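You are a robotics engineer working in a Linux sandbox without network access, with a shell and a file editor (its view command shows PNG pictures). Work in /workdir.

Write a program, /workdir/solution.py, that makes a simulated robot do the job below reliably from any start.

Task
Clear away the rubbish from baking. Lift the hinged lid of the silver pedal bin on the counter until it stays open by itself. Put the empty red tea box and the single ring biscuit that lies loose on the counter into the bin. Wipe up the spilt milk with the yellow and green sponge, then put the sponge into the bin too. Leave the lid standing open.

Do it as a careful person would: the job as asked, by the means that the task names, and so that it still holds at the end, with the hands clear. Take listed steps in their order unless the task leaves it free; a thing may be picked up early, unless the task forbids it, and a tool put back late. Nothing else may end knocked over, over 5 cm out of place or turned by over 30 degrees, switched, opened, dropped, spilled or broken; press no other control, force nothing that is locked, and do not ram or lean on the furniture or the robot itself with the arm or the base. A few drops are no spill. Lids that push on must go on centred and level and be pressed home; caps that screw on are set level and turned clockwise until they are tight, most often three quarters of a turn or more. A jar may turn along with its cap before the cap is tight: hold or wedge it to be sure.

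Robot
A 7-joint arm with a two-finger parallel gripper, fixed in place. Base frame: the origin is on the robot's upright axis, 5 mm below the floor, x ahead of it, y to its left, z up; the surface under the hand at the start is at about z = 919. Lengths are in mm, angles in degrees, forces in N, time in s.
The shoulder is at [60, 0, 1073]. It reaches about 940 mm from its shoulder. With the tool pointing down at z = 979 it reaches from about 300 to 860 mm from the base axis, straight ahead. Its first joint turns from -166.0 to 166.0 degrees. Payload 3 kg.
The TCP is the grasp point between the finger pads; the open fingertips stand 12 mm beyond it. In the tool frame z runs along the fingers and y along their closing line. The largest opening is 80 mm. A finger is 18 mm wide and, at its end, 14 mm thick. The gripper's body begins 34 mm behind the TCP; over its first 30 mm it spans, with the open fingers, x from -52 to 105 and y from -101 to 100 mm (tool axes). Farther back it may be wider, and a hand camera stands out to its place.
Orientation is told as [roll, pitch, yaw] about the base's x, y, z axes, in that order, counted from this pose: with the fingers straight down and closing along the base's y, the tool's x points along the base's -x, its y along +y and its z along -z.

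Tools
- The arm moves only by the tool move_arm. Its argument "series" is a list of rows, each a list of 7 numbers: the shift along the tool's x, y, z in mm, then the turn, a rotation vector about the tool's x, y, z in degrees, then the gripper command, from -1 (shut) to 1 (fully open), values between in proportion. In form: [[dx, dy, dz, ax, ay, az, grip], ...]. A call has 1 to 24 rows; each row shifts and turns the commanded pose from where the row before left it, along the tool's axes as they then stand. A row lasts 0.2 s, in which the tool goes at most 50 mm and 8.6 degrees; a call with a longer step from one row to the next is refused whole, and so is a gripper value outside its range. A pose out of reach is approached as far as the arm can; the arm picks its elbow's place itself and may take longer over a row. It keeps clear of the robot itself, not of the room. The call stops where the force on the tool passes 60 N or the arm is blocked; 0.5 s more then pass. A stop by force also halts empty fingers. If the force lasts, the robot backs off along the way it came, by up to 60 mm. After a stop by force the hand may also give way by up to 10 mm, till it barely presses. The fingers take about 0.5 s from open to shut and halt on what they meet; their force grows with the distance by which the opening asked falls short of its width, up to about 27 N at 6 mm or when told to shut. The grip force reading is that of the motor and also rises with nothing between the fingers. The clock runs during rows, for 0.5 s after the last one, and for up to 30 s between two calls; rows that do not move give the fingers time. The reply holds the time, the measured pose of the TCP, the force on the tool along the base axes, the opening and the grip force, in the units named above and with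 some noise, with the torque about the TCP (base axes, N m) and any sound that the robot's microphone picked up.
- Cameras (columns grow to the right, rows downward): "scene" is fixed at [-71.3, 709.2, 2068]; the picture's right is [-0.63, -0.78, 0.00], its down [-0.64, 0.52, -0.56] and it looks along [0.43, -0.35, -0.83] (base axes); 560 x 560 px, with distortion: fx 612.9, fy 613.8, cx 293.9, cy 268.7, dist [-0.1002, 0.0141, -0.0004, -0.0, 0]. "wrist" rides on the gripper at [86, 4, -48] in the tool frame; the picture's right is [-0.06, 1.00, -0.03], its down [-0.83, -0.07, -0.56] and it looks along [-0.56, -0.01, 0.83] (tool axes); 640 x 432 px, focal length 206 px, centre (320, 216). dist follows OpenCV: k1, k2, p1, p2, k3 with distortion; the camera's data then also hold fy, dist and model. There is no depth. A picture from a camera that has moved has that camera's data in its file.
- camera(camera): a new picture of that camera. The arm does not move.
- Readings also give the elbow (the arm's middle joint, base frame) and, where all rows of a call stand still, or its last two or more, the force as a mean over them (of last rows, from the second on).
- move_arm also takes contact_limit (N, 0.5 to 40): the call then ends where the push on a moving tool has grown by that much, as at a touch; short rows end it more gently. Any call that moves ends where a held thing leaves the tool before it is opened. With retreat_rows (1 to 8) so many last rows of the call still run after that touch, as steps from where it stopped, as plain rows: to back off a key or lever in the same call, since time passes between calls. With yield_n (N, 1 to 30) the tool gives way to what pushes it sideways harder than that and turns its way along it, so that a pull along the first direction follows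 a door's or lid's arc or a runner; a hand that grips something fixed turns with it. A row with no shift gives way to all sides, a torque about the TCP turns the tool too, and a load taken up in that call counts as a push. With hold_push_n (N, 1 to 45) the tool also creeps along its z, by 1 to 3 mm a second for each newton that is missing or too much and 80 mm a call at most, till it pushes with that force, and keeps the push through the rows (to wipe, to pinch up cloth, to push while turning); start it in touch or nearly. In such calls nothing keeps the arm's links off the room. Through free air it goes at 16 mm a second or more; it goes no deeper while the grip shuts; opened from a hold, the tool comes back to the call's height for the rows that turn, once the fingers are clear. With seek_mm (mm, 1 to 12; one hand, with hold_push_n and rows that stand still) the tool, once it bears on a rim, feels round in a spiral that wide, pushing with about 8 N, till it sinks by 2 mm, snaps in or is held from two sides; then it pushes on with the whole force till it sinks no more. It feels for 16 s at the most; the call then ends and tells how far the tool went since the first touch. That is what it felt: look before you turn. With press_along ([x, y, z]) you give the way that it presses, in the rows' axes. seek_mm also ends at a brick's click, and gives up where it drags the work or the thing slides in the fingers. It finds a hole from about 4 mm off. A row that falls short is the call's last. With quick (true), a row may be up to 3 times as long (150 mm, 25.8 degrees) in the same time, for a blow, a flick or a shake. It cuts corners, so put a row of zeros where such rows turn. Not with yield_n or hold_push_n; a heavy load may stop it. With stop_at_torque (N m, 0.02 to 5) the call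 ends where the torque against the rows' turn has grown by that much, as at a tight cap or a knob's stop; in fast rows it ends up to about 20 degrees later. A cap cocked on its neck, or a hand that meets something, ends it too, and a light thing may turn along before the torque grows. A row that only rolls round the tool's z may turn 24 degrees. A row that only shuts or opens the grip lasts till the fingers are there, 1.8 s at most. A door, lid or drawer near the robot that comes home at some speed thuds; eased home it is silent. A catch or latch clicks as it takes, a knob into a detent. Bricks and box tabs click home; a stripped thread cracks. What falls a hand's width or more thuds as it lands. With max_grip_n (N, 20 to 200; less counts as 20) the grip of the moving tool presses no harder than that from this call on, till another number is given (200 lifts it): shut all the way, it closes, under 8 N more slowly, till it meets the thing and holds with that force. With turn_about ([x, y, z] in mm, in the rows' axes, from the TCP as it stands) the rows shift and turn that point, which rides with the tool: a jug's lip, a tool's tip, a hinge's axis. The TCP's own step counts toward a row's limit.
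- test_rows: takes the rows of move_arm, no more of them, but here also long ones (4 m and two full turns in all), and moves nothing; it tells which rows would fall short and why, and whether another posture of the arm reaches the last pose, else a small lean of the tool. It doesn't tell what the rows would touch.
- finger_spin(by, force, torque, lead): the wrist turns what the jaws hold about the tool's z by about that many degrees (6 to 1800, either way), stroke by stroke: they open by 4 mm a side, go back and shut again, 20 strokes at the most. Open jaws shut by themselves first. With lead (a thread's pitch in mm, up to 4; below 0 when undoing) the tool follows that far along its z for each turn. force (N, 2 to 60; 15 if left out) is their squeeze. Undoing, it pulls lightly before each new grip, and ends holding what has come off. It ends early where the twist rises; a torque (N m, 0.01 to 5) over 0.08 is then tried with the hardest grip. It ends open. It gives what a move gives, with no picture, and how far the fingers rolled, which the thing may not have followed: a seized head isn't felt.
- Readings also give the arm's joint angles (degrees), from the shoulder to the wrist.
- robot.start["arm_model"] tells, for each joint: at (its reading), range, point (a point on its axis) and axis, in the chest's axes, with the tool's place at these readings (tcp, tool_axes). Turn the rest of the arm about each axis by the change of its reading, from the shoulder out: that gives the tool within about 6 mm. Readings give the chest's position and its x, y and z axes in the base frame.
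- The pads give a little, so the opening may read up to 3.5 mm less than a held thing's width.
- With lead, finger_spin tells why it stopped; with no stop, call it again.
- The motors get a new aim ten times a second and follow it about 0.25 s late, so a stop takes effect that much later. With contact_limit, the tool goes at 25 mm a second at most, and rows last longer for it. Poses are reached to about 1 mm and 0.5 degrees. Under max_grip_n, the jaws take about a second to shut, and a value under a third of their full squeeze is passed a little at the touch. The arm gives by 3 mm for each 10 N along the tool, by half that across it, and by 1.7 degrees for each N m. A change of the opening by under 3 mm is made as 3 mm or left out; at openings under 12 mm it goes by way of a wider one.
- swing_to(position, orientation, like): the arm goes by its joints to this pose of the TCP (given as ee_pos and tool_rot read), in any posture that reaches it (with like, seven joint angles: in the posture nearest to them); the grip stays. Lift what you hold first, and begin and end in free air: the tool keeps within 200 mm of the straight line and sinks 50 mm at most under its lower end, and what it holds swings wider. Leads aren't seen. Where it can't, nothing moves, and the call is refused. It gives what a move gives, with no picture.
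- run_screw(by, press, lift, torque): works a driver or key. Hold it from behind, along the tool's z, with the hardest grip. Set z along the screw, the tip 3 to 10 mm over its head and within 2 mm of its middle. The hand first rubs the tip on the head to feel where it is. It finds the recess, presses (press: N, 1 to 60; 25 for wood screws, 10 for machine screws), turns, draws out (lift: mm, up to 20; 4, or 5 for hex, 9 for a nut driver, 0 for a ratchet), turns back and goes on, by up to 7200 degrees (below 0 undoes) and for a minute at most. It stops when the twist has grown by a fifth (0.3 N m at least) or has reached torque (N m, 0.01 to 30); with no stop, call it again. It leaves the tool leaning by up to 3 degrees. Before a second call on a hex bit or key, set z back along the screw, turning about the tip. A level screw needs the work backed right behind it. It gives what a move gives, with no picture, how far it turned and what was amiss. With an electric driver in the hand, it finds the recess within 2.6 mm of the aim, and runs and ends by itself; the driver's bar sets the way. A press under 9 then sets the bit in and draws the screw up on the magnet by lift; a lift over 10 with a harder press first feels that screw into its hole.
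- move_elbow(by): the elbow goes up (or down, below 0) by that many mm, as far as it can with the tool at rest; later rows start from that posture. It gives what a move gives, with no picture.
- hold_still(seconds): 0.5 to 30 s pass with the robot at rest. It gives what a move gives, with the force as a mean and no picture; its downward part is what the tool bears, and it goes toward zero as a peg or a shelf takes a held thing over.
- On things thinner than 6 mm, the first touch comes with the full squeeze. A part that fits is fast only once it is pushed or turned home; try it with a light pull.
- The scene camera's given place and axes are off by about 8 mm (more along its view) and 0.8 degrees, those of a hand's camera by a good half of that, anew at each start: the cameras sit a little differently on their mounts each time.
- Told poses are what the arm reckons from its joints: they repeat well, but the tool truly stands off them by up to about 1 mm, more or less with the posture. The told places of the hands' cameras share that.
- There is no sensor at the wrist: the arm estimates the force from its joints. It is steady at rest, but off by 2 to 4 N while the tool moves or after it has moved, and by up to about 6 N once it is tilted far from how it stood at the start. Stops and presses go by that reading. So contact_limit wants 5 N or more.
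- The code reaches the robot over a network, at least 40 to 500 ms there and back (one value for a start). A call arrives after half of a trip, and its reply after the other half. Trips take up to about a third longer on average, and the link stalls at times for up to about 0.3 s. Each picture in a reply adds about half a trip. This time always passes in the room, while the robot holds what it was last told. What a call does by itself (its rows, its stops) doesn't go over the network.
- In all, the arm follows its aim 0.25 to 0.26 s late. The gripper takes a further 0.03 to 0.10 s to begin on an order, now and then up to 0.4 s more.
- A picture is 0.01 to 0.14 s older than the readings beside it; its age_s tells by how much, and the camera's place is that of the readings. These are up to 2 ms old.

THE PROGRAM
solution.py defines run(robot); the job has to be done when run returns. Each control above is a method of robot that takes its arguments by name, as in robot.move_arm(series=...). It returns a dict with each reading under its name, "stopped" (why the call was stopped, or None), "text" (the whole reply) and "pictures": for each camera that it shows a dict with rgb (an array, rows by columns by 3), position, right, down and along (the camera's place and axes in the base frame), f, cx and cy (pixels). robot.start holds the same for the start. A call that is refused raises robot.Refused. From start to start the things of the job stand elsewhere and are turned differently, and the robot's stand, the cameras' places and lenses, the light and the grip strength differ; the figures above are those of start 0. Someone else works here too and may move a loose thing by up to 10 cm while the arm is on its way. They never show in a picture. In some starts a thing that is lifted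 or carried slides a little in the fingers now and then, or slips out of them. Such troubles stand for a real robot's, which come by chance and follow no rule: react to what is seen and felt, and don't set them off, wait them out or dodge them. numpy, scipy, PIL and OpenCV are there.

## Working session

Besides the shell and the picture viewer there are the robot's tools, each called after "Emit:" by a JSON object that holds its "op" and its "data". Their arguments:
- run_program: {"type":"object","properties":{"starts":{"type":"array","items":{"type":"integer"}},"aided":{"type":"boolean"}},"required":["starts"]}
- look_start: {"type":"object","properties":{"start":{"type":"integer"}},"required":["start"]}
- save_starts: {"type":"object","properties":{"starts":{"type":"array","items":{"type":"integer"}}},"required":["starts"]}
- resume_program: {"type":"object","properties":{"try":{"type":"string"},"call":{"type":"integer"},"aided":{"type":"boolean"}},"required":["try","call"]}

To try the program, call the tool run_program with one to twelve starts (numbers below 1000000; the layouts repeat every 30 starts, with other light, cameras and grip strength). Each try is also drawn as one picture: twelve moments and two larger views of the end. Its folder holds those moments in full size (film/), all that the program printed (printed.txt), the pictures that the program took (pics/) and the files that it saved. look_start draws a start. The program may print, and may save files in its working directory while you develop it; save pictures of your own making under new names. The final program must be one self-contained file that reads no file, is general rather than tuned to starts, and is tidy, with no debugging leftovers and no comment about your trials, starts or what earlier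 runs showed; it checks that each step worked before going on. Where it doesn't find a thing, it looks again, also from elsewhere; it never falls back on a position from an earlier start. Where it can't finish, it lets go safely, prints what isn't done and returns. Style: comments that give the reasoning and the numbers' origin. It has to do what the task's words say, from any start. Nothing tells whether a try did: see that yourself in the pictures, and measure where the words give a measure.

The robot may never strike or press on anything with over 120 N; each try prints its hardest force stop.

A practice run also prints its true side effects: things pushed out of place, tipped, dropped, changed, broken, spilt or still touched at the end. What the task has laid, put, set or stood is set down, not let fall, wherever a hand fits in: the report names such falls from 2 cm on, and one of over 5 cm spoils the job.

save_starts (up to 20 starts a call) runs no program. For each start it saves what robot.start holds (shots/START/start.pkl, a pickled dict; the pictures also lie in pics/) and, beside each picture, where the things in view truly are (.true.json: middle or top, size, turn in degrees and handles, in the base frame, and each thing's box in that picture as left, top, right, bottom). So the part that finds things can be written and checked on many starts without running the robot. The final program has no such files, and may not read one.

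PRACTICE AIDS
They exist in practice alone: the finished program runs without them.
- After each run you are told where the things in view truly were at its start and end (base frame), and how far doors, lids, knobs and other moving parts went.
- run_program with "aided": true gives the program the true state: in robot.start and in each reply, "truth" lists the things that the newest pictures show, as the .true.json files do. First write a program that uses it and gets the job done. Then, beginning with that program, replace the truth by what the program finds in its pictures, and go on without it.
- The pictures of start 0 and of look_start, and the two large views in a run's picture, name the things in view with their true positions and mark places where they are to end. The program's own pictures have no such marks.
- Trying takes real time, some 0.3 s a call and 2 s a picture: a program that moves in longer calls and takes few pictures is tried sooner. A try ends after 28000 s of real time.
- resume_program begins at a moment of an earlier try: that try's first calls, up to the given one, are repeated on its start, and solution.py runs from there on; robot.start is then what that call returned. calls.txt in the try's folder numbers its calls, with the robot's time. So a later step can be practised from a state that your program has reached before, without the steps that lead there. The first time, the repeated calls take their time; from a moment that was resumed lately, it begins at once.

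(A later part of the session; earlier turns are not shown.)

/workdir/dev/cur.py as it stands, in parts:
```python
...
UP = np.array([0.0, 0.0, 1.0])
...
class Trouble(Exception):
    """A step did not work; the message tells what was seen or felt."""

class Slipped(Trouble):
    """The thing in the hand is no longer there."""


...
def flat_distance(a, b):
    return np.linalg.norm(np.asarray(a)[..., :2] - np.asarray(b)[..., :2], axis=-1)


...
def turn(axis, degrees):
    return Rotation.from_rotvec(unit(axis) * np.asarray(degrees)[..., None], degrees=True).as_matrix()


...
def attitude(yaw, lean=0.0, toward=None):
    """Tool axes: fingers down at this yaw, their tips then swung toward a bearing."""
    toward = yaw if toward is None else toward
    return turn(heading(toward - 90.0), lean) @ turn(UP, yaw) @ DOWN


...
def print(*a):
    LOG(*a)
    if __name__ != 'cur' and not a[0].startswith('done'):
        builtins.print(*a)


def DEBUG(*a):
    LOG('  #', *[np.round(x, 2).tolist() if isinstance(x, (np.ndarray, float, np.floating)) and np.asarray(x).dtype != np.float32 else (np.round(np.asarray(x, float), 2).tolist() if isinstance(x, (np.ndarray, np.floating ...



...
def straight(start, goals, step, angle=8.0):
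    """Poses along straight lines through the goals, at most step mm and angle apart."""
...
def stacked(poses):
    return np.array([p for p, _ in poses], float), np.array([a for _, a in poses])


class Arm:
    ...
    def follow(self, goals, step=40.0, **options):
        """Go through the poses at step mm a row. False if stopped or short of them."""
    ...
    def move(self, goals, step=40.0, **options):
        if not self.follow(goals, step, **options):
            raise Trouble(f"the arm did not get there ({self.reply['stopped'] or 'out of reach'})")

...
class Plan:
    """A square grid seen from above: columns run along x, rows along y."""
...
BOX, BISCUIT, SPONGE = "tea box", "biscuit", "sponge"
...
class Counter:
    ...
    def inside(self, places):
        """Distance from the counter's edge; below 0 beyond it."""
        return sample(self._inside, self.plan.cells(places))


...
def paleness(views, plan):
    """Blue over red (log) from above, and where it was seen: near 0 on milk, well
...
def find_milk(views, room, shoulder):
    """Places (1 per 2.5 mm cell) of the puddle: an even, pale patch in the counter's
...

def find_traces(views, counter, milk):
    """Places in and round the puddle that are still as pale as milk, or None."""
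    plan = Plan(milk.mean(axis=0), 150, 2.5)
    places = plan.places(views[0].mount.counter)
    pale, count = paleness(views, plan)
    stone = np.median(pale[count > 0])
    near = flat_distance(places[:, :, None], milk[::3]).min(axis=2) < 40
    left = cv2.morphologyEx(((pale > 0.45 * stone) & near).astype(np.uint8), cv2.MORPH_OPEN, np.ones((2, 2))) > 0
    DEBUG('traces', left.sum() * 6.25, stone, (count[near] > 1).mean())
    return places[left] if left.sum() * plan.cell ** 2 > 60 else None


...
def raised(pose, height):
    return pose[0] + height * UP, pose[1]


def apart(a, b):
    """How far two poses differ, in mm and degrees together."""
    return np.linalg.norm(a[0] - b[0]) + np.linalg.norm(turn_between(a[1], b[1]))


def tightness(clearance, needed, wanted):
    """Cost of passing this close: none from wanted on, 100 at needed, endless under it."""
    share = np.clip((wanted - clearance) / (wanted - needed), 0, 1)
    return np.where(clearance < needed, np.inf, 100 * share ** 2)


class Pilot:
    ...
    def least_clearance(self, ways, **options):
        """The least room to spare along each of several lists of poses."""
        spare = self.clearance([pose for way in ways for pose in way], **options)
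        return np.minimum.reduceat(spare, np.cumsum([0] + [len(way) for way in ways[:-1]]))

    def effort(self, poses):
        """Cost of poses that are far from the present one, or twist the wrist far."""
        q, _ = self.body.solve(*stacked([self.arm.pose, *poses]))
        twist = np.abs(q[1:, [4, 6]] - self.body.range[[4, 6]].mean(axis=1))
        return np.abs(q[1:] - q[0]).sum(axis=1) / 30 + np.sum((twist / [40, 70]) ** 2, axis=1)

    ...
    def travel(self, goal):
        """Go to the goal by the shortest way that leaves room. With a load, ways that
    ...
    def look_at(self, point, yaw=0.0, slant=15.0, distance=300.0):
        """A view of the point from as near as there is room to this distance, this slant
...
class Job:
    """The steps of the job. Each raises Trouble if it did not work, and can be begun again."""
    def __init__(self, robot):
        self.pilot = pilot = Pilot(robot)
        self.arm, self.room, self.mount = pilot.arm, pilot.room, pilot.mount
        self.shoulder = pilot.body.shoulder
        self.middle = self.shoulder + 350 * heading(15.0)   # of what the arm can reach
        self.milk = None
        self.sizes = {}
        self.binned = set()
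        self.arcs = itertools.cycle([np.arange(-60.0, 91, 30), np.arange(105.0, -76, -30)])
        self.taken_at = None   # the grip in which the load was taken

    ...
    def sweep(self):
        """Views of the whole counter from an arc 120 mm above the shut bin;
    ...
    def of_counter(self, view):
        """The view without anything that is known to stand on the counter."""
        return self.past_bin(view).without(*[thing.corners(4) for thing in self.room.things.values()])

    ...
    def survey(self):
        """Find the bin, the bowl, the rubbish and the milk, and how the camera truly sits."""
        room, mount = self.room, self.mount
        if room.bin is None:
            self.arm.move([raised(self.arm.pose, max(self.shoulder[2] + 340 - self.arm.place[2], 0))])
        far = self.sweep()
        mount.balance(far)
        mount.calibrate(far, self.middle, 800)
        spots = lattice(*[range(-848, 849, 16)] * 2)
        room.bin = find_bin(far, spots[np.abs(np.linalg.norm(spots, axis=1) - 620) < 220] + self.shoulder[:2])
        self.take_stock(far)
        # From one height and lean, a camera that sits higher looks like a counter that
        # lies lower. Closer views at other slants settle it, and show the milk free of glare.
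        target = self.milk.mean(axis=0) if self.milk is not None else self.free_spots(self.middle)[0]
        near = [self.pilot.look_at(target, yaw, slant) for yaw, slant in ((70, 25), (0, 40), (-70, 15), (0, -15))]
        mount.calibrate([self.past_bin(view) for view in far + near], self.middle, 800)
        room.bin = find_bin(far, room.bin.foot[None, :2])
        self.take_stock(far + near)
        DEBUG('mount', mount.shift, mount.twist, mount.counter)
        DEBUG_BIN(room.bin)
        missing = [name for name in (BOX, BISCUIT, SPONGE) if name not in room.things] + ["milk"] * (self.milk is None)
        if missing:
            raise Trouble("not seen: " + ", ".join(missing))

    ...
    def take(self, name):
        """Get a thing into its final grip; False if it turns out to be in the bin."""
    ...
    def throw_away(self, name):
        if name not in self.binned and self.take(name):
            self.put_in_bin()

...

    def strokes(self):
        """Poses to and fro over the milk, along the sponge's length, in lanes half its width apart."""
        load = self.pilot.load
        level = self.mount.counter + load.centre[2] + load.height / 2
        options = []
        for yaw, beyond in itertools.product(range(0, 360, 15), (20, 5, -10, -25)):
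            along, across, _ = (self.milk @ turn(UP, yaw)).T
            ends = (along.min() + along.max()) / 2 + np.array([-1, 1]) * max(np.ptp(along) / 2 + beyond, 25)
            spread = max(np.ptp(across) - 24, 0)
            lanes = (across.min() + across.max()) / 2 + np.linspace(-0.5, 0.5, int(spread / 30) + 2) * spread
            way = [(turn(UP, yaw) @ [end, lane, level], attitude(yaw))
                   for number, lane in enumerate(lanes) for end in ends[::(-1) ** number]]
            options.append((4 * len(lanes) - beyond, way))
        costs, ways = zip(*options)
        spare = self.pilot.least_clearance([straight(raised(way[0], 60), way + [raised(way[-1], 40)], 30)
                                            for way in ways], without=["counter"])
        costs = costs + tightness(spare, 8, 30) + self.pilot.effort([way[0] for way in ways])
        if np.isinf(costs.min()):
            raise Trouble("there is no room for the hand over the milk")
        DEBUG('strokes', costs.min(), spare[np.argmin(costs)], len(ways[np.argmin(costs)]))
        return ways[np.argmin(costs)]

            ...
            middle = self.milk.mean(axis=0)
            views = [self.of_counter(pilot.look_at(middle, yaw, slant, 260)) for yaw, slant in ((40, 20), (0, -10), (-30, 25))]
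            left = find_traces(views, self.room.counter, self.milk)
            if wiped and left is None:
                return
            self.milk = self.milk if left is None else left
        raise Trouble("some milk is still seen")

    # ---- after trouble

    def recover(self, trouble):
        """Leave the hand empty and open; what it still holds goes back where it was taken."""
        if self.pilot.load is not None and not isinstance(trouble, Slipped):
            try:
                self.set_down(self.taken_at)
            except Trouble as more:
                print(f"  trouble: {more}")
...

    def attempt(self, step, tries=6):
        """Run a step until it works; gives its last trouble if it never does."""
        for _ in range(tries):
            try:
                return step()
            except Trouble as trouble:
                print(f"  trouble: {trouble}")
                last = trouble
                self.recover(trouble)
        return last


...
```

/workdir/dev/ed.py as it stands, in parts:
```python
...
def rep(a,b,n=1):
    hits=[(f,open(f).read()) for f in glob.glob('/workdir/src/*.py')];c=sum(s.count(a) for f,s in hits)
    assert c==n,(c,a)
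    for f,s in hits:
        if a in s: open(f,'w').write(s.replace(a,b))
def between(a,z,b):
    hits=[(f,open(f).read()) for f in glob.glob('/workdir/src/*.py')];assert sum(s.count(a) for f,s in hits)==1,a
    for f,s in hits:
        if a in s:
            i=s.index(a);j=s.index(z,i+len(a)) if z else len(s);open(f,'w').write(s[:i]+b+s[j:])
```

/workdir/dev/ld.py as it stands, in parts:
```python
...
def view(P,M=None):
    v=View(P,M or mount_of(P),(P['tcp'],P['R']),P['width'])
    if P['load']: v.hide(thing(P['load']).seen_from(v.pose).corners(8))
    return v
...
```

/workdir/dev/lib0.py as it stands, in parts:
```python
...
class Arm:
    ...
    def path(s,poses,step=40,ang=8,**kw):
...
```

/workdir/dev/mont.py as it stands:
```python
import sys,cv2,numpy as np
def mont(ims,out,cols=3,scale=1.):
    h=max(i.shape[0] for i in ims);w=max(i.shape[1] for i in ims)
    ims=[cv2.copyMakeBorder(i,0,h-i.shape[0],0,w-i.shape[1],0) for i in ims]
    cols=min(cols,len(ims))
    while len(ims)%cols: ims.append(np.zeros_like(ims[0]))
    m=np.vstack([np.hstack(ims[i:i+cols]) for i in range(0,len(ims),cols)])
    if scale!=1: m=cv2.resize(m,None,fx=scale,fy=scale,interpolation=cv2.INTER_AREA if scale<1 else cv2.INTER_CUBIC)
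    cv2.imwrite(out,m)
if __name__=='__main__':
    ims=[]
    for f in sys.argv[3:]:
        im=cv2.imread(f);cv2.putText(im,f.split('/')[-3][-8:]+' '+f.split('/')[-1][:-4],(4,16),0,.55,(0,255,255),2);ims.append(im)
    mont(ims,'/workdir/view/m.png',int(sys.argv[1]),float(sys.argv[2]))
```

```bash
cd /workdir && cat src/50_pilot.py src/60_grips.py; cat dev/fake.py dev/sum.py dev/t21.py dev/ed.py build.sh; df -h . | tail -1; nproc
```

```text
# ------------------------------------------------------- moving about the room

class Room:
    """What is known to stand where."""

    def __init__(self, mount):
        self.mount = mount
        self.counter = self.bin = self.bowl = None
        self.things = {}

    def distance(self, points, without):
        """Distance from the nearest solid, leaving out those named."""
        up = points[..., 2] - self.mount.counter
        solids = {name: thing.distance for name, thing in self.things.items()}
        solids["counter"] = lambda _: up
        if self.bin is not None:
            solids.update(bin=self.bin.distance, lid=self.bin.lid_distance)
        if self.bowl is not None:
            solids["bowl"] = lambda _: box_distance([self.bowl[2] + 3, 0.82 * self.bowl[2]],
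                                                    flat_distance(points, self.bowl), up)
        return np.min([np.full(up.shape, 1000.0)]
                      + [solid(points) for name, solid in solids.items() if name not in without], axis=0)


def backed_off(pose, distance):
    place, axes = pose
    return place - distance * axes[:, 2], axes


def raised(pose, height):
    return pose[0] + height * UP, pose[1]


def apart(a, b):
    """How far two poses differ, in mm and degrees together."""
    return np.linalg.norm(a[0] - b[0]) + np.linalg.norm(turn_between(a[1], b[1]))


def tightness(clearance, needed, wanted):
    """Cost of passing this close: none from wanted on, 100 at needed, endless under it."""
    share = np.clip((wanted - clearance) / (wanted - needed), 0, 1)
    return np.where(clearance < needed, np.inf, 100 * share ** 2)


class Pilot:
    """Takes the hand, and what it holds, through the room without touching it."""

    def __init__(self, robot):
        self.robot, self.arm, self.body = robot, Arm(robot), Body(robot.start)
        self.mount = Mount()
        self.room = Room(self.mount)
        self.load = None   # the thing in the hand, in the tool frame

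    def clearance(self, poses, opening=None, without=(), touching=()):
        """Room to spare at each pose; -1000 if out of reach. Solids in without are
        left out; those in touching only for the fingers and their load."""
        places, axes = stacked(poses)
        q, reserve = self.body.solve(places, axes)
        spare = np.full(len(q), -1000.0)
        reached = reserve > 0
        if reached.any():
            centres, radii = self.body.balls(q[reached])
            ends = finger_balls(self.arm.width if opening is None else opening)
            if self.load is not None:
                ends = np.vstack([ends, self.load.balls()])
            on_ends = places[reached, None] + np.einsum("nij,mj->nmi", axes[reached], ends[:, :3])
            # The controller doesn't know of the load: keep it off the robot's own trunk.
            trunk = box_distance([110, self.body.shoulder[2] + 80],
                                 flat_distance(on_ends, self.body.shoulder), on_ends[..., 2])
            spare[reached] = np.minimum(
                (self.room.distance(centres, without) - radii).min(axis=1),
                (np.minimum(self.room.distance(on_ends, (*without, *touching)), trunk) - ends[:, 3]).min(axis=1))
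        return spare

    def least_clearance(self, ways, **options):
        """The least room to spare along each of several lists of poses."""
        spare = self.clearance([pose for way in ways for pose in way], **options)
        return np.minimum.reduceat(spare, np.cumsum([0] + [len(way) for way in ways[:-1]]))

    def effort(self, poses):
        """Cost of poses that are far from the present one, or twist the wrist far."""
        q, _ = self.body.solve(*stacked([self.arm.pose, *poses]))
        twist = np.abs(q[1:, [4, 6]] - self.body.range[[4, 6]].mean(axis=1))
        return np.abs(q[1:] - q[0]).sum(axis=1) / 30 + np.sum((twist / [40, 70]) ** 2, axis=1)

    def _by_joints(self, stations):
        """Poses through the stations with all joints turning evenly. Unlike a
        straight line, such a way stays in reach if its stations are."""
        q, _ = self.body.solve(*stacked(stations))
        # 3 degrees at the shoulder or elbow move the tool by about 40 mm.
        counts = [int(np.max(np.abs(b - a) / [3, 3, 3, 4, 7, 7, 7])) + 2 for a, b in zip(q, q[1:])]
        angles = np.vstack([q[:1]] + [np.linspace(a, b, count)[1:] for a, b, count in zip(q, q[1:], counts)])
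        return list(zip(*self.body.frames(angles)[:2]))

    def _detours(self, pose):
        """Stations to pass near one end of a way: none, above it, or drawn in toward the robot."""
        azimuth = bearing(pose[0] - self.body.shoulder)
        foot = self.body.shoulder * FLAT + self.mount.counter * UP
        stations = [raised(pose, 80), raised(pose, 220), backed_off(pose, 120)]
        stations += [(foot + radius * heading(azimuth + aside) + height * UP, attitude(azimuth + aside, 10))
                     for radius, aside, height in ((400, 0, 250), (400, 0, 500), (480, -30, 500))]
        return [[]] + [[station] for station, spare in zip(stations, self.clearance(stations)) if spare > 15]

    def travel(self, goal):
        """Go to the goal by the shortest way that leaves room. With a load, ways that
        stay over the counter come first, so that nothing can fall to the floor."""
        best, best_cost = None, np.inf
        for first, last in itertools.product(self._detours(self.arm.pose), self._detours(goal)):
            way = self._by_joints([self.arm.pose, *first, *last, goal])
            places, spare = stacked(way)[0], self.clearance(way)
            gone = np.cumsum(np.linalg.norm(np.diff(places, axis=0, prepend=places[:1]), axis=1))
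            # 35 mm to spare, or near its ends no less than the ends have.
            wanted = np.minimum(np.minimum(spare[0] + gone / 4, spare[-1] + (gone[-1] - gone) / 4), 35)
            cost = gone[-1] + 5 * len(way) + 30 * np.maximum(wanted - spare, 0).max()
            if self.load is not None:
                cost += np.maximum(100 - self.room.counter.inside(places), 0).max()
            if cost < best_cost and np.all(spare > np.minimum(wanted, 18) - 4):
                best, best_cost = way, cost
        if best is None:
            raise Trouble("no free way was found")
        self.arm.move(best[1:-1] + [goal], step=48)
        self.settle()

    def settle(self):
        q, _ = self.body.solve(*stacked([self.arm.pose]))
        self.arm.raise_elbow(self.body.frames(q)[2][0, 2])

    def look(self):
        """A view from where the hand is."""
        time.sleep(0.2)   # a picture may be 0.14 s older than the pose that comes with it
        reply = self.robot.camera(camera="wrist")
        view = View(reply["pictures"]["wrist"], self.mount, self.arm.pose, self.arm.width)
        if self.load is not None:
            view.hide(self.load.seen_from(self.arm.pose).corners(8))
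        DEBUG_VIEW(self, reply, view)
        return view

    def look_at(self, point, yaw=0.0, slant=15.0, distance=300.0):
        """A view of the point from as near as there is room to this distance, this slant
        from the vertical and this yaw from the arm's own direction."""
        azimuth = bearing(point - self.body.shoulder)
        # The point is to show 18 degrees off the tool's axis, well above the fingers.
        sight = turn([0, 1, 0], -18) @ UP
        changes = lattice(range(-60, 61, 20), range(-36, 37, 12), [0, 70, 140, 220])
        poses = []
        for more_yaw, more_slant, farther in changes:
            axes = attitude(azimuth + yaw + more_yaw, slant - 18 + more_slant)
            poses.append((point - axes @ (self.body.camera + (distance + farther) * sight), axes))
        cost = np.sum((changes / [10, 5, 25]) ** 2, axis=1) + tightness(self.clearance(poses), 20, 40)
        if np.isinf(cost.min()):
            raise Trouble("there is no room to look from")
        self.travel(poses[np.argmin(cost)])
        return self.look()


# ------------------------------------------------------------ ways to take hold

def tool_axes(closing, pointing):
    return np.stack([np.cross(closing, pointing), closing, pointing], axis=1)


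def platform(thing):
    """The middle of what is level on top; on a box that stands on end, of its label."""
    if thing.name == BOX:
        return thing.top - 0.15 * thing.size[2] * thing.axes[:, 2] * FLAT
    return thing.top


def readiness(thing):
    """2 if the thing lies as it is wanted, 1 if a quarter turn about its width gets it there.

    The box is wanted on end, the sponge with its foam down.
    """
    if thing.name == BOX:
        return (2, 0, 1)[thing.upright]
    return 2 if thing.axes[2, 2] > 0.9 else int(thing.upright == 0)


def final_grips(thing):
    """Upright grips on the middle of a thing that lies ready, for the bin."""
    if readiness(thing) < 2:
        return []
    if thing.name == BOX:
        # Just the pads' length of it, so that it hangs as deep as can be.
        return [(platform(thing) - 6 * UP, tool_axes(side * thing.axes[:, 1], -UP)) for side in (-1, 1)]
    return [grip for grip in all_grips(thing) if grip[1][2, 2] < -0.9999]


def all_grips(thing):
    """Grips from above across each level side that fits the jaws, leaning about that side."""
    if thing.name == BISCUIT:
        sides = heading(np.arange(0.0, 180, 15))
    else:
        sides = [thing.axes[:, i] for i in range(3) if i != thing.upright and thing.size[i] < OPEN - 3]
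    grips = []
    for side, sign, end in itertools.product(sides, (-1, 1), (-1, 1)):
        along = end * np.cross(side, UP)
        for lean in range(0, 61, 15) if thing.name == BOX else (0, 12, 24, 36):
            cos, sin, _ = heading(float(lean))
            if thing.name == BOX:
                # At a top corner, round which the palm (34 mm behind) is free
                # to lean, and deep enough to have more than the flaps.
                length = np.abs(along @ thing.axes) @ thing.size
                place = thing.top - (length / 2 - 18) * along - 24 * UP
            else:
                # Pads on the thing's waist, or it is squeezed out downward; the
                # tips' lowest corner stays 2.5 mm over the counter.
                lowest = 2.5 + TIP * cos + 9 * sin - thing.height / 2
                place = thing.centre + max(4, lowest, thing.height / 2 - 18) * UP - 5 * sin * along
            grips.append((place, tool_axes(sign * side, along * sin - UP * cos)))
    return grips


def lean_of(poses):
    return np.degrees(np.arccos(np.clip(-stacked(poses)[1][:, 2, 2], -1, 1)))


from ld import *
from tab import truth
class FakeRobot:
    def __init__(s,n): s.start=pickle.load(open(f'/workdir/shots/{n}/start.pkl','rb'))
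def job_of(n):
    J=Job(FakeRobot(n));T=truth(n);t=T['pedal bin'];J.mount.counter=z0=t['foot_top_z'][0]
    L=T['pedal bin lid'];J.room.bin=Bin(np.array([*t['centre'][:2],z0]),float(bearing(np.array(L['pivot'])-L['handles'][0])))
    b=T['tea box'];J.room.things[BOX]=Thing(BOX,np.array(b['centre']),turn(UP,b['yaw']),np.array(b['size']))
    b=T['ring biscuit'];J.room.things[BISCUIT]=Thing(BISCUIT,np.array([*b['centre'][:2],z0+8.]),np.eye(3),np.array([48,48,16.]))
    b=T['sponge'];J.room.things[SPONGE]=Thing(SPONGE,np.array([*b['centre'][:2],z0+16.]),np.eye(3),np.array([90,60,32.]))
    return J
def job_at(run,i):
    n=int(run.split('start')[1]);J=Job(FakeRobot(n%30));P=raw(run,i);m=J.mount;m.shift,m.twist,m.counter,m.white=P['mount']
    J.room.bin=bin_of(P);J.room.things={k:thing(v) for k,v in P['things'].items()}
    V=[J.past_bin(view(raw(run,k),m)) for k in range(1,11)];J.views=V
    J.room.counter=Counter(V,J.shoulder+350*heading(15.),J.room.things.values())
    for l in open(glob.glob(f'/workdir/runs/{run}')[0]+'/log.txt'):
        if l.startswith("  # bowl"): J.room.bowl=np.array(eval(l[l.index('['):l.index(']')+1]))
    J.milk=find_milk([J.of_counter(v) for v in V],J.room,J.shoulder)
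    a=J.arm;a.place,a.axes=a.pose=P['tcp'],P['R'];a.width=P['width'];J.pilot.load=P['load'] and thing(P['load']);J.sizes={k:v.size for k,v in J.room.things.items()}
    cur.TRUTH.update(P['truth'])
    return J,P
import sys,glob,re
for r in sorted((x for p in sys.argv[1:] for x in glob.glob('/workdir/runs/'+p)),key=lambda x:(x.split('_start')[0],int(x.split('start')[1]))):
    L=open(r+'/log.txt').read().split('\n');o=[r.split('/')[-1]];i=0
    for l in L:
        if l.startswith('  # view'):
            i=int(l.split()[2])
            if 'load off' in l:
                e=eval(re.search(r'load off (\[.*?\])',l)[1])
                if max(map(abs,e))>5: o.append(f'v{i}off{e}')
        elif l.startswith('  # ERR') and i>10:
            if 'none' in l: o.append(f'v{i}:none')
            else:
                e=eval(re.search(r'\[.*?\]',l)[0])
                if max(map(abs,e[:2]))>4: o.append(f'v{i}{l.split()[2]}{e}')
        elif 'trouble' in l or 'NOT DONE' in l or 'SHORT' in l: o.append(f'<v{i}'+l.strip()[:150]+'>')
        elif '# gripped' in l: o.append('G'+l.split()[2][0])
        elif '# traces' in l: o.append('T'+l.split()[2])
        elif 'heard' in l: o.append(f'v{i}'+re.search(r'heard: (\w+)',l)[1])
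        elif '# release' in l: o.append('L'+str([round(x) for x in eval(re.search(r'landing (\[.*?\])',l)[1])]).replace(' ',''))
    print(*o)
from fake import *
import io,contextlib
ims=[]
for r in sys.argv[1:]:
    with contextlib.redirect_stdout(io.StringIO()): J,P=job_at(r,12)
    pl=Plan(J.milk.mean(0),130,1.0);L=open(f'/workdir/runs/{r}/log.txt').read().split('\n');idx=[]
    for l in L:
        if l.startswith('  # view'): i=int(l.split()[2])
        if '# traces' in l and len(idx)<5: idx+=[i-2,i-1,i]
    for i in ([8]+idx+[idx[-1]]*3)[:6]:
        a,s=view(raw(r,i),J.mount).from_above(pl);im=(a*np.where(s,1,.3)[...,None])[...,::-1].clip(0,255).astype(np.uint8).copy();cv2.putText(im,f'{r[9:]}:{i}',(3,18),0,.6,(0,255,255),2);ims.append(im)
mont(ims,'/workdir/view/m.png',6,1)
import glob
def rep(a,b,n=1):
    hits=[(f,open(f).read()) for f in glob.glob('/workdir/src/*.py')];c=sum(s.count(a) for f,s in hits)
    assert c==n,(c,a)
    for f,s in hits:
        if a in s: open(f,'w').write(s.replace(a,b))
def between(a,z,b):
    hits=[(f,open(f).read()) for f in glob.glob('/workdir/src/*.py')];assert sum(s.count(a) for f,s in hits)==1,a
    for f,s in hits:
        if a in s:
            i=s.index(a);j=s.index(z,i+len(a)) if z else len(s);open(f,'w').write(s[:i]+b+s[j:])
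#!/bin/sh
cd /workdir; cat src/*.py > solution.py; cp solution.py dev/cur.py; python3 -c "import solution"
python3 dev/names.py
/dev/vda        252G  2.7G   79G   4% /
2
```

```bash
cd /workdir && ls runs | tail -30 && cat dev/ld.py && cd dev && python3 t21.py 024_start2 024_start3 024_start4 026_start10
```

```text
010_start6
010_start7
010_start8
010_start9
011_start0
012_start0
013_start0
014_start0
015_start0
016_start0
017_start0
018_start0
019_start0
020_start0
021_start0
022_start0
024_start1
024_start2
024_start3
024_start4
024_start5
024_start6
025_start1
025_start10
025_start5
025_start7
025_start8
025_start9
026_start10
027_start10
import pickle,glob,time,sys
import cur
from cur import *
from mont import mont
np.set_printoptions(suppress=True,precision=1,linewidth=200)
SH=np.array([60,0,1073.])
def raw(run,i): return pickle.load(open(glob.glob(f'/workdir/runs/{run}')[0]+f'/v{i:03d}.pkl','rb'))
def mount_of(P):
    M=Mount();M.shift,M.twist,M.counter,M.white=P['mount'];return M
def thing(d): return Thing(d['name'],d['centre'],d['axes'],d['size'])
def view(P,M=None):
    v=View(P,M or mount_of(P),(P['tcp'],P['R']),P['width'])
    if P['load']: v.hide(thing(P['load']).seen_from(v.pose).corners(8))
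    return v
def bin_of(P):
    b=Bin(P['bin']['foot'],P['bin']['facing']);b.lid=P['bin']['lid'];return b
def bgr(P,label=''):
    im=P['rgb'][...,::-1].astype(np.uint8).copy();cv2.putText(im,str(label),(4,22),0,.8,(0,255,255),2);return im
if __name__=='__main__':
    ims=[]
    for a in sys.argv[3:]:
        r,ii=a.split(':')
        for part in ii.split(','):
            lo,_,hi=part.partition('-')
            for i in range(int(lo),int(hi or lo)+1): ims.append(bgr(raw(r,i),f"{r.split('start')[-1]}:{i}"))
    mont(ims,'/workdir/view/m.png',int(sys.argv[1]),float(sys.argv[2]))
```

View /workdir/view/m.png

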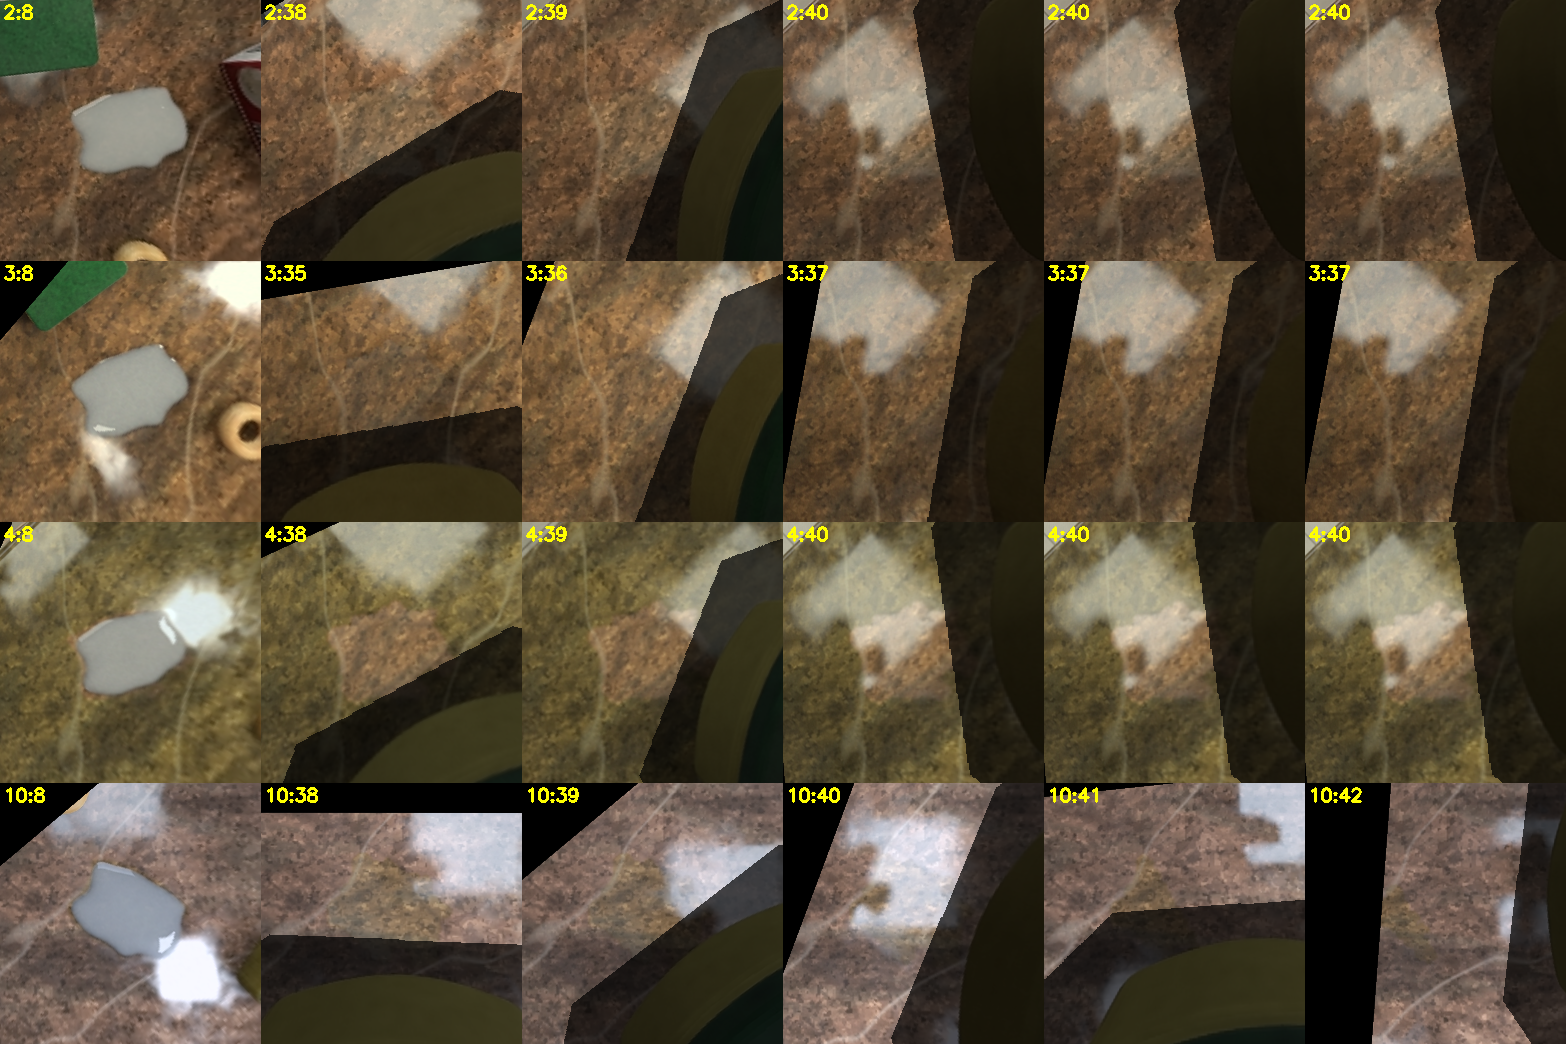

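```bash
cd /workdir && cat > /tmp/e.py <<'EOF'
import sys; sys.path.insert(0,'/workdir/dev')
from ed import *
rep('''        # The point is to show 18 degrees off the tool's axis, well above the fingers.
        sight = turn([0, 1, 0], -18) @ UP
''','''        # The point is to show midway between the picture's top and the fingers, or their load.
        off_axis = 18 if self.load is None else 7
        sight = turn([0, 1, 0], -off_axis) @ UP
''')
rep("slant - 18 + more_slant","slant - off_axis + more_slant")
between('def find_traces(',None,'''def find_traces(views, milk):
    """Places in and close round the puddle that every view still shows as pale as milk, or None."""
    plan = Plan(milk.mean(axis=0), 150, 2.5)
    places = plan.places(views[0].mount.counter)
    pale, count = paleness(views, plan)
    near = flat_distance(places[:, :, None], milk[::3]).min(axis=2) < 20
    if np.mean(count[near] > 0) < 0.8:
        return milk
    stone = np.median(pale[count > 0])
    left = cv2.morphologyEx(((pale > 0.35 * stone) & near).astype(np.uint8), cv2.MORPH_OPEN, np.ones((2, 2))) > 0
    DEBUG('traces', left.sum() * 6.25, stone, (count[near] > 0).mean(), (count[near] > 1).mean())
    return places[left] if left.sum() * plan.cell ** 2 > 60 else None


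''')
between('    def strokes(self):','    # ---- after trouble','''    def strokes(self, wet):
        """Poses to and fro over the wet places, along the sponge's length, in lanes half its width apart."""
        load = self.pilot.load
        level = self.mount.counter + load.centre[2] + load.height / 2
        options = []
        for yaw, beyond in itertools.product(range(0, 360, 15), (20, 5, -10, -25)):
            along, across, _ = (wet @ turn(UP, yaw)).T
            ends = (along.min() + along.max()) / 2 + np.array([-1, 1]) * max(np.ptp(along) / 2 + beyond, 25)
            spread = max(np.ptp(across) - 24, 0)
            lanes = (across.min() + across.max()) / 2 + np.linspace(-0.5, 0.5, int(spread / 30) + 2) * spread
            way = [(turn(UP, yaw) @ [end, lane, level], attitude(yaw))
                   for number, lane in enumerate(lanes) for end in ends[::(-1) ** number]]
            # Beyond the counter's edge the pressing hand would sink, and then strike the edge.
            overhang = max(30 - self.room.counter.inside(stacked(way)[0]).min(), 0)
            options.append((4 * len(lanes) - beyond + 5 * overhang, way))
        costs, ways = zip(*options)
        spare = self.pilot.least_clearance([straight(raised(way[0], 60), way + [raised(way[-1], 40)], 30)
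                                            for way in ways], without=["counter"])
        costs = costs + tightness(spare, 8, 30) + self.pilot.effort([way[0] for way in ways])
        if np.isinf(costs.min()):
            raise Trouble("there is no room for the hand over the milk")
        DEBUG('strokes', costs.min(), spare[np.argmin(costs)], len(ways[np.argmin(costs)]), self.room.counter.inside(stacked(ways[np.argmin(costs)])[0]).min())
        return ways[np.argmin(costs)]

    def wipe(self):
        pilot, arm = self.pilot, self.arm
        if self.milk is None:
            self.milk = find_milk([self.of_counter(view) for view in self.sweep()], self.room, self.shoulder)
        if self.milk is None:
            raise Trouble("no milk is seen")
        if not self.take(SPONGE):
            raise Trouble("the sponge has fallen into the bin")
        wet = self.milk
        for _ in range(3):
            first, *rest = self.strokes(wet)
            pilot.travel(raised(first, 40))
            arm.follow([raised(first, -3)], step=3, contact_limit=5)
            DEBUG('touch', arm.place - first[0], arm.reply['wrist_force'])
            wiped = arm.follow(rest, step=12, hold_push_n=5)
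            DEBUG('wiped', arm.place - rest[-1][0], arm.reply['wrist_force'], arm.width)
            arm.move([raised(arm.pose, 40)], step=15)
            if wiped:
                # From far apart, so that the lamps' glare lies elsewhere in each view.
                wet = find_traces([self.of_counter(pilot.look_at(self.milk.mean(axis=0), yaw, slant, 270))
                                   for yaw, slant in ((60, 33), (0, -15), (-60, 33))], self.milk)
                if wet is None:
                    return
        raise Hopeless("some milk is still seen after three passes")

''')
rep('''class Slipped(Trouble):''','''class Hopeless(Trouble):
    """A step did not work, and beginning it again would not help."""


class Slipped(Trouble):''')
between('    def attempt(self',None,'''    def attempt(self, step, tries):
        """Run a step until it works; gives its last trouble if it never does."""
        for _ in range(tries):
            try:
                return step()
            except (Trouble, self.pilot.robot.Refused) as trouble:
                print(f"  trouble: {trouble}")
                last = trouble
                self.recover(trouble)
                if isinstance(trouble, Hopeless):
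                    break
        return last


def run(robot):
    job = Job(robot)
    # What the survey misses is looked for again when its turn comes.
    obstacle = job.attempt(job.survey, 2)
    if job.surveyed:
        obstacle = job.attempt(job.open_lid, 5)
    print(f"NOT DONE: open the lid: {obstacle}" if obstacle else "done: open the lid")
    for title, step in (("put the tea box into the bin", lambda: job.throw_away(BOX)),
                        ("put the biscuit into the bin", lambda: job.throw_away(BISCUIT)),
                        ("wipe up the milk", job.wipe),
                        ("put the sponge into the bin", lambda: job.throw_away(SPONGE)),
                        ("leave the lid standing open", job.open_lid)):
        trouble = "the bin is not open" if obstacle else job.attempt(step, 8)
        print(f"NOT DONE: {title}: {trouble}" if trouble else f"done: {title}")
        DEBUG('time', job.arm.reply['time'], time.process_time())
''')
rep('''        DEBUG('mount', mount.shift''','''        self.surveyed = True
        DEBUG('mount', mount.shift''')
rep('''        self.milk = None
        self.sizes = {}
''','''        self.surveyed = False
        self.milk = None
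        self.sizes = {}
''')
EOF
python3 /tmp/e.py && ./build.sh
```

```text
(no output)
```

Emit:
{"op": "run_program", "data": {"starts": [10], "aided": true}}

```text
start 10: the program ran to its end; ended at 177 s after 87 calls; force stops 0; side effects: sponge was laid on the spill, not wiped over it; picture: runs/028_start10/film.png
truly, at the start (base frame, mm): pedal bin lid middle [173.0, 674.0, 1273.0], turned to -0.0 degrees (shut 0.0, open 94.0); ring biscuit middle [380.0, 369.0, 917.0], turned -64.0 degrees; pedal bin middle [173.0, 675.0, 1083.0], turned 1.0 degrees; tea box middle [772.0, 450.0, 948.0], turned 65.0 degrees; sponge middle [608.0, 558.0, 926.0]
truly, at the end (base frame, mm): pedal bin lid middle [170.0, 816.0, 1385.0], turned to 90.8 degrees (shut 0.0, open 94.0); ring biscuit middle [380.0, 369.0, 917.0], turned -64.0 degrees; pedal bin middle [173.0, 675.0, 1083.0], turned 1.0 degrees; tea box middle [626.0, 469.0, 948.0], turned -1.0 degrees; sponge middle [606.0, 564.0, 926.0]; glass mixing bowl middle [516.0, 787.0, 961.0], turned 34.0 degrees; small prep bowl middle [521.0, 790.0, 956.0], turned 34.0 degrees; deep prep bowl middle [521.0, 790.0, 951.0], turned 34.0 degrees
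truly, parts that move: pedal bin lid turns from 0 (shut) to 94 (open) degrees: -0 at the start, -0 to 90.8 on the way, 90.8 at the end; pedal turns from 0 (shut) to 6 (open) degrees: -0 at the start, -0 to -0 on the way, -0 at the end; kitchen scale tare button slides from 0 (shut) to 2 (open) mm: -0 at the start, -0 to -0 on the way, -0 at the end
  trouble: it slipped out of the fingers
  trouble: no free way was found
  trouble: no free way was found
  trouble: no free way was found
  trouble: no free way was found
  trouble: no free way was found
  trouble: no free way was found
  trouble: no free way was found
NOT DONE: put the tea box into the bin: no free way was found
  trouble: no free way was found
  trouble: no free way was found
  trouble: no free way was found
  trouble: no free way was found
  trouble: no free way was found
  trouble: no free way was found
  trouble: no free way was found
  trouble: no free way was found
NOT DONE: put the biscuit into the bin: no free way was found
  trouble: no free way was found
  trouble: no free way was found
  trouble: no free way was found
  trouble: no free way was found
  trouble: no free way was found
  trouble: no free way was found
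  trouble: no free way was found
  trouble: no free way was found
NOT DONE: wipe up the milk: no free way was found
  trouble: no free way was found
  trouble: no free way was found
  trouble: no free way was found
  trouble: no free way was found
  trouble: no free way was found
  trouble: no free way was found
  trouble: no free way was found
  trouble: no free way was found
NOT DONE: put the sponge into the bin: no free way was found
  trouble: no free way was found
  trouble: no free way was found
  trouble: no free way was found
  trouble: no free way was found
  trouble: no free way was found
  trouble: no free way was found
  trouble: no free way was found
  trouble: no free way was found
NOT DONE: leave the lid standing open: no free way was found
```

```bash
cd /workdir && grep -v "no free way" runs/028_start10/log.txt | tail -32 | cut -c1-220; tail -12 runs/028_start10/calls.txt | cut -c1-250
```

```text
  # milk [448.02, 495.56, 910.55] 7662.5 1.28 -0.26 0.13
  # mount [0.5, 0.51, 8.01] [0.04, -0.12, -0.17] 910.55
  # ERR bin [-1.0, 0.75, 0.55] 0.72
  # view 11 72.6 [32.4, -16.2, 34.6, 80.1, 13.4, 93.2, -8.8]
  # mouth 170.33 132.33
  # bin [170.75, 674.5] 0.32 0.4
  # ERR bin [-2.25, -0.5, 0.55] 0.79
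  # lid way 90 4.4
  # view 12 110.6 [39.6, -15.0, 29.9, 80.3, 10.7, 92.7, -6.8]
  # mouth 26.67 130.0
  # lid 89.0 0.55 [0.1, 0.14, 0.24, 0.33, 0.46, 0.54, 0.29]
  # bin [170.5, 675.5] 0.56 0.33
  # ERR bin [-2.5, 0.5, 0.55] 0.72
done: open the lid
  # view 13 114.8 [20.1, 20.3, 15.0, 81.7, -6.0, 57.5, 2.6]
  # tea box 0.76 [0.76, 0.2, 0.22]
  # ERR tea box [-3.03, 1.01, -0.2] [-0.82, -0.33, -0.49] 2 0
  # plan -573.74 [30.0, 60.0] [577.6, 409.14, 1029.73]
  # view 14 119.1 [7.4, 32.8, 23.4, 90.1, 10.4, 36.2, -47.3]
  # tea box 0.85 [0.85, 0.35, 0.0]
  # ERR tea box [-2.53, 0.51, 0.44] [-1.64, -0.71, 0.78] 2 0
  # tea box 0.77 [0.77, 0.07, 0.0]
  # ERR tea box [-2.53, 1.01, 0.25] [-1.36, -0.59, 0.41] 2 0
  # gripped tea box 64.0 16.0 64.41
  # view 15 128.7 [10.1, 38.5, 22.5, 84.2, 8.2, 36.6, -46.3] load off [0.2, -2.1, 0.2] 0 64.0 16.3
  ! 134.9 [637.7, 400.5, 1102.1] 52.1 ['stopped in row 24: the held thing left the tool; the commanded pose is now the measured one']
  trouble: it slipped out of the fingers
  # time 143.4 34.99
  # time 152.1 36.07
  # time 160.3 36.78
  # time 168.6 37.49
  # time 177.0 38.37
76 165.5 s move_arm
77 166.5 s move_arm
78 167.6 s move_arm
79 168.6 s move_arm
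80 169.6 s move_arm
81 170.7 s move_arm
82 171.8 s move_arm
83 172.8 s move_arm
84 173.9 s move_arm
85 174.9 s move_arm
86 176.0 s move_arm
87 177.0 s move_arm
```

View /workdir/runs/028_start10/film.png

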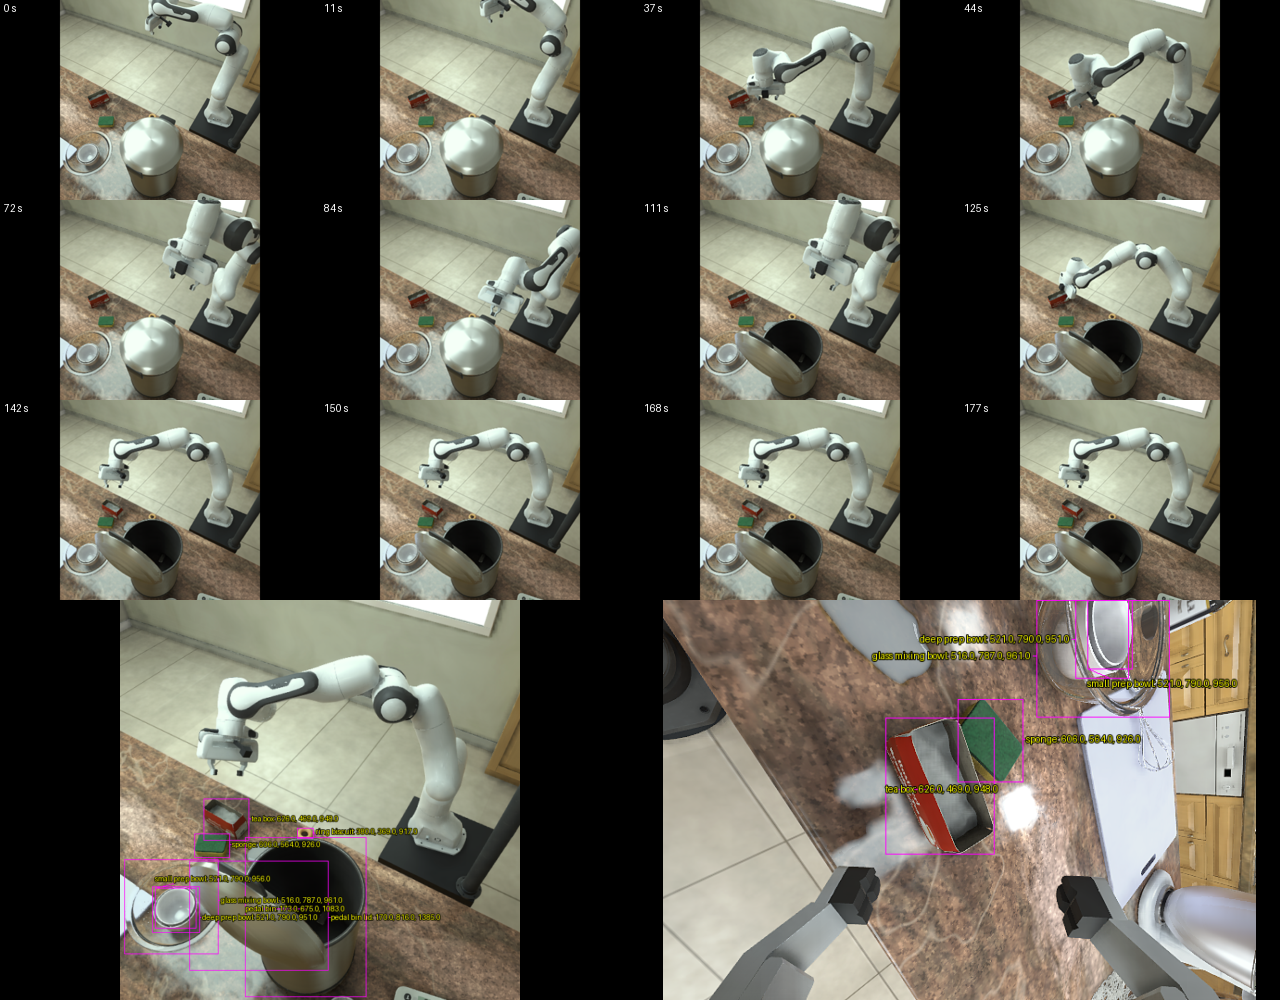

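```bash
cd /workdir && sed -n 38,50p runs/028_start10/calls.txt; python3 dev/sum.py '024*' '025*' '026*' '028*' | cut -c1-600; grep -h "left the tool" runs/*/log.txt runs/*/printed.txt | cut -c1-120
```

```text
38 115.0 s camera
39 118.2 s move_arm
40 119.1 s move_elbow
41 119.4 s camera
42 121.6 s move_arm
43 125.4 s move_arm
44 127.3 s move_arm
45 128.7 s move_arm
46 128.9 s camera
47 134.9 s move_arm
48 136.0 s move_arm
49 137.1 s move_arm
50 138.1 s move_arm
024_start1 v14:none <v14trouble: it is no longer seen> <v16trouble: the fingers did not close round it> Gt v21tea[64.48, -4.43, -37.11] <v21trouble: the arm did not get there (out of reach)> <v21trouble: the arm did not get there (out of reach)> <v21NOT DONE: put the tea box into the bin: the arm did not get there (out of reach)>
024_start2 Gt Gt L[0,0,24] Gb Gb L[-11,8,169] Gs T0.0 L[-8,8,187] v45:none v45:none v45:none
024_start3 v13tea[-6.4, -1.51, 1.03] Gt Gt L[0,0,24] Gb L[-2,4,174] v31biscuit[-0.38, -4.77, 7.7] Gs T0.0 L[-3,-4,192]
024_start4 Gt Gt L[0,0,24] Gb Gb L[6,-9,163] Gs T50.0 L[8,-10,179]
024_start5 v13tea[-7.37, 2.07, -0.06] Gt Gt L[0,0,24] v18thud <v18trouble: it slipped out of the fingers> v20tea[-0.12, 6.71, -2.39] <v20trouble: as it lies, it is too wide for the jaws> v21tea[-4.64, 1.34, -3.06] v22tea[-1.14, 5.34, -1.39] <v22trouble: as it lies, it is too wide for the jaws> v23tea[-4.74, 1.67, -1.72] v24tea[-3.39, 4.03, -3.06] <v24trouble: the fingers did not close round it> <v24NOT DONE: put the tea box into the bin: the fingers did not close round it>
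024_start6 Gt Gt L[0,0,24] Gb L[14,-5,171] Gs T175.0 T25.0 L[16,-6,186]
025_start1
025_start5
025_start7
025_start8
025_start9
025_start10 <v12trouble: the lid is not seen standing open> <v14trouble: the lid is not seen standing open> <v16trouble: the lid is not seen standing open>
026_start10 Gt Gt L[0,0,24] Gb L[-4,9,162] Gs Gs T1781.25 T875.0 T1875.0 T2893.75 <v49trouble: some milk is still seen> Gs T3212.5 T5256.25 T11631.25 T11268.75 <v64trouble: some milk is still seen> Gs T11637.5 <v70# SHORT [797.07, 299.82, 931.3] [798.3, 297.0, 900.2] [20.4, 61.8, 3.3, 46.6, -3.2, 71.6, -6.9] orce: 23.0> T8331.25 <v73# SHORT [762.84, 225.6, 931.3] [762.7, 225.6, 901.9] [18.4, 44.5, -0.8, 77.3, 0.3, 58.2, 2.6] 6> T4843.75 <v76# SHORT [759.55, 169.1, 931.3] [758.9, 168.9, 900.1] [15.5, 40.7, -2.5, 84.2, 2.2, 55.1, 12.4]> T293.75 <v79trouble: some milk is still seen> Gs <v82# SHOR
028_start10 Gt <v15trouble: it slipped out of the fingers> <v15trouble: no free way was found> <v15trouble: no free way was found> <v15trouble: no free way was found> <v15trouble: no free way was found> <v15trouble: no free way was found> <v15trouble: no free way was found> <v15trouble: no free way was found> <v15NOT DONE: put the tea box into the bin: no free way was found> <v15trouble: no free way was found> <v15trouble: no free way was found> <v15trouble: no free way was found> <v15trouble: no free way was found> <v15trouble: no free way was found> <v15trouble: no free way was found> <v15tr
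  ! 177.9 [143.3, 460.8, 1332.0] 51.8 ['heard: thud', 'stopped in row 9: the held thing left the tool; the commanded pos
  ! 134.9 [637.7, 400.5, 1102.1] 52.1 ['stopped in row 24: the held thing left the tool; the commanded pose is now the m
<run_path>.Trouble: the arm did not get there (stopped in row 8: the held thing left the tool; the commanded pose is now
```

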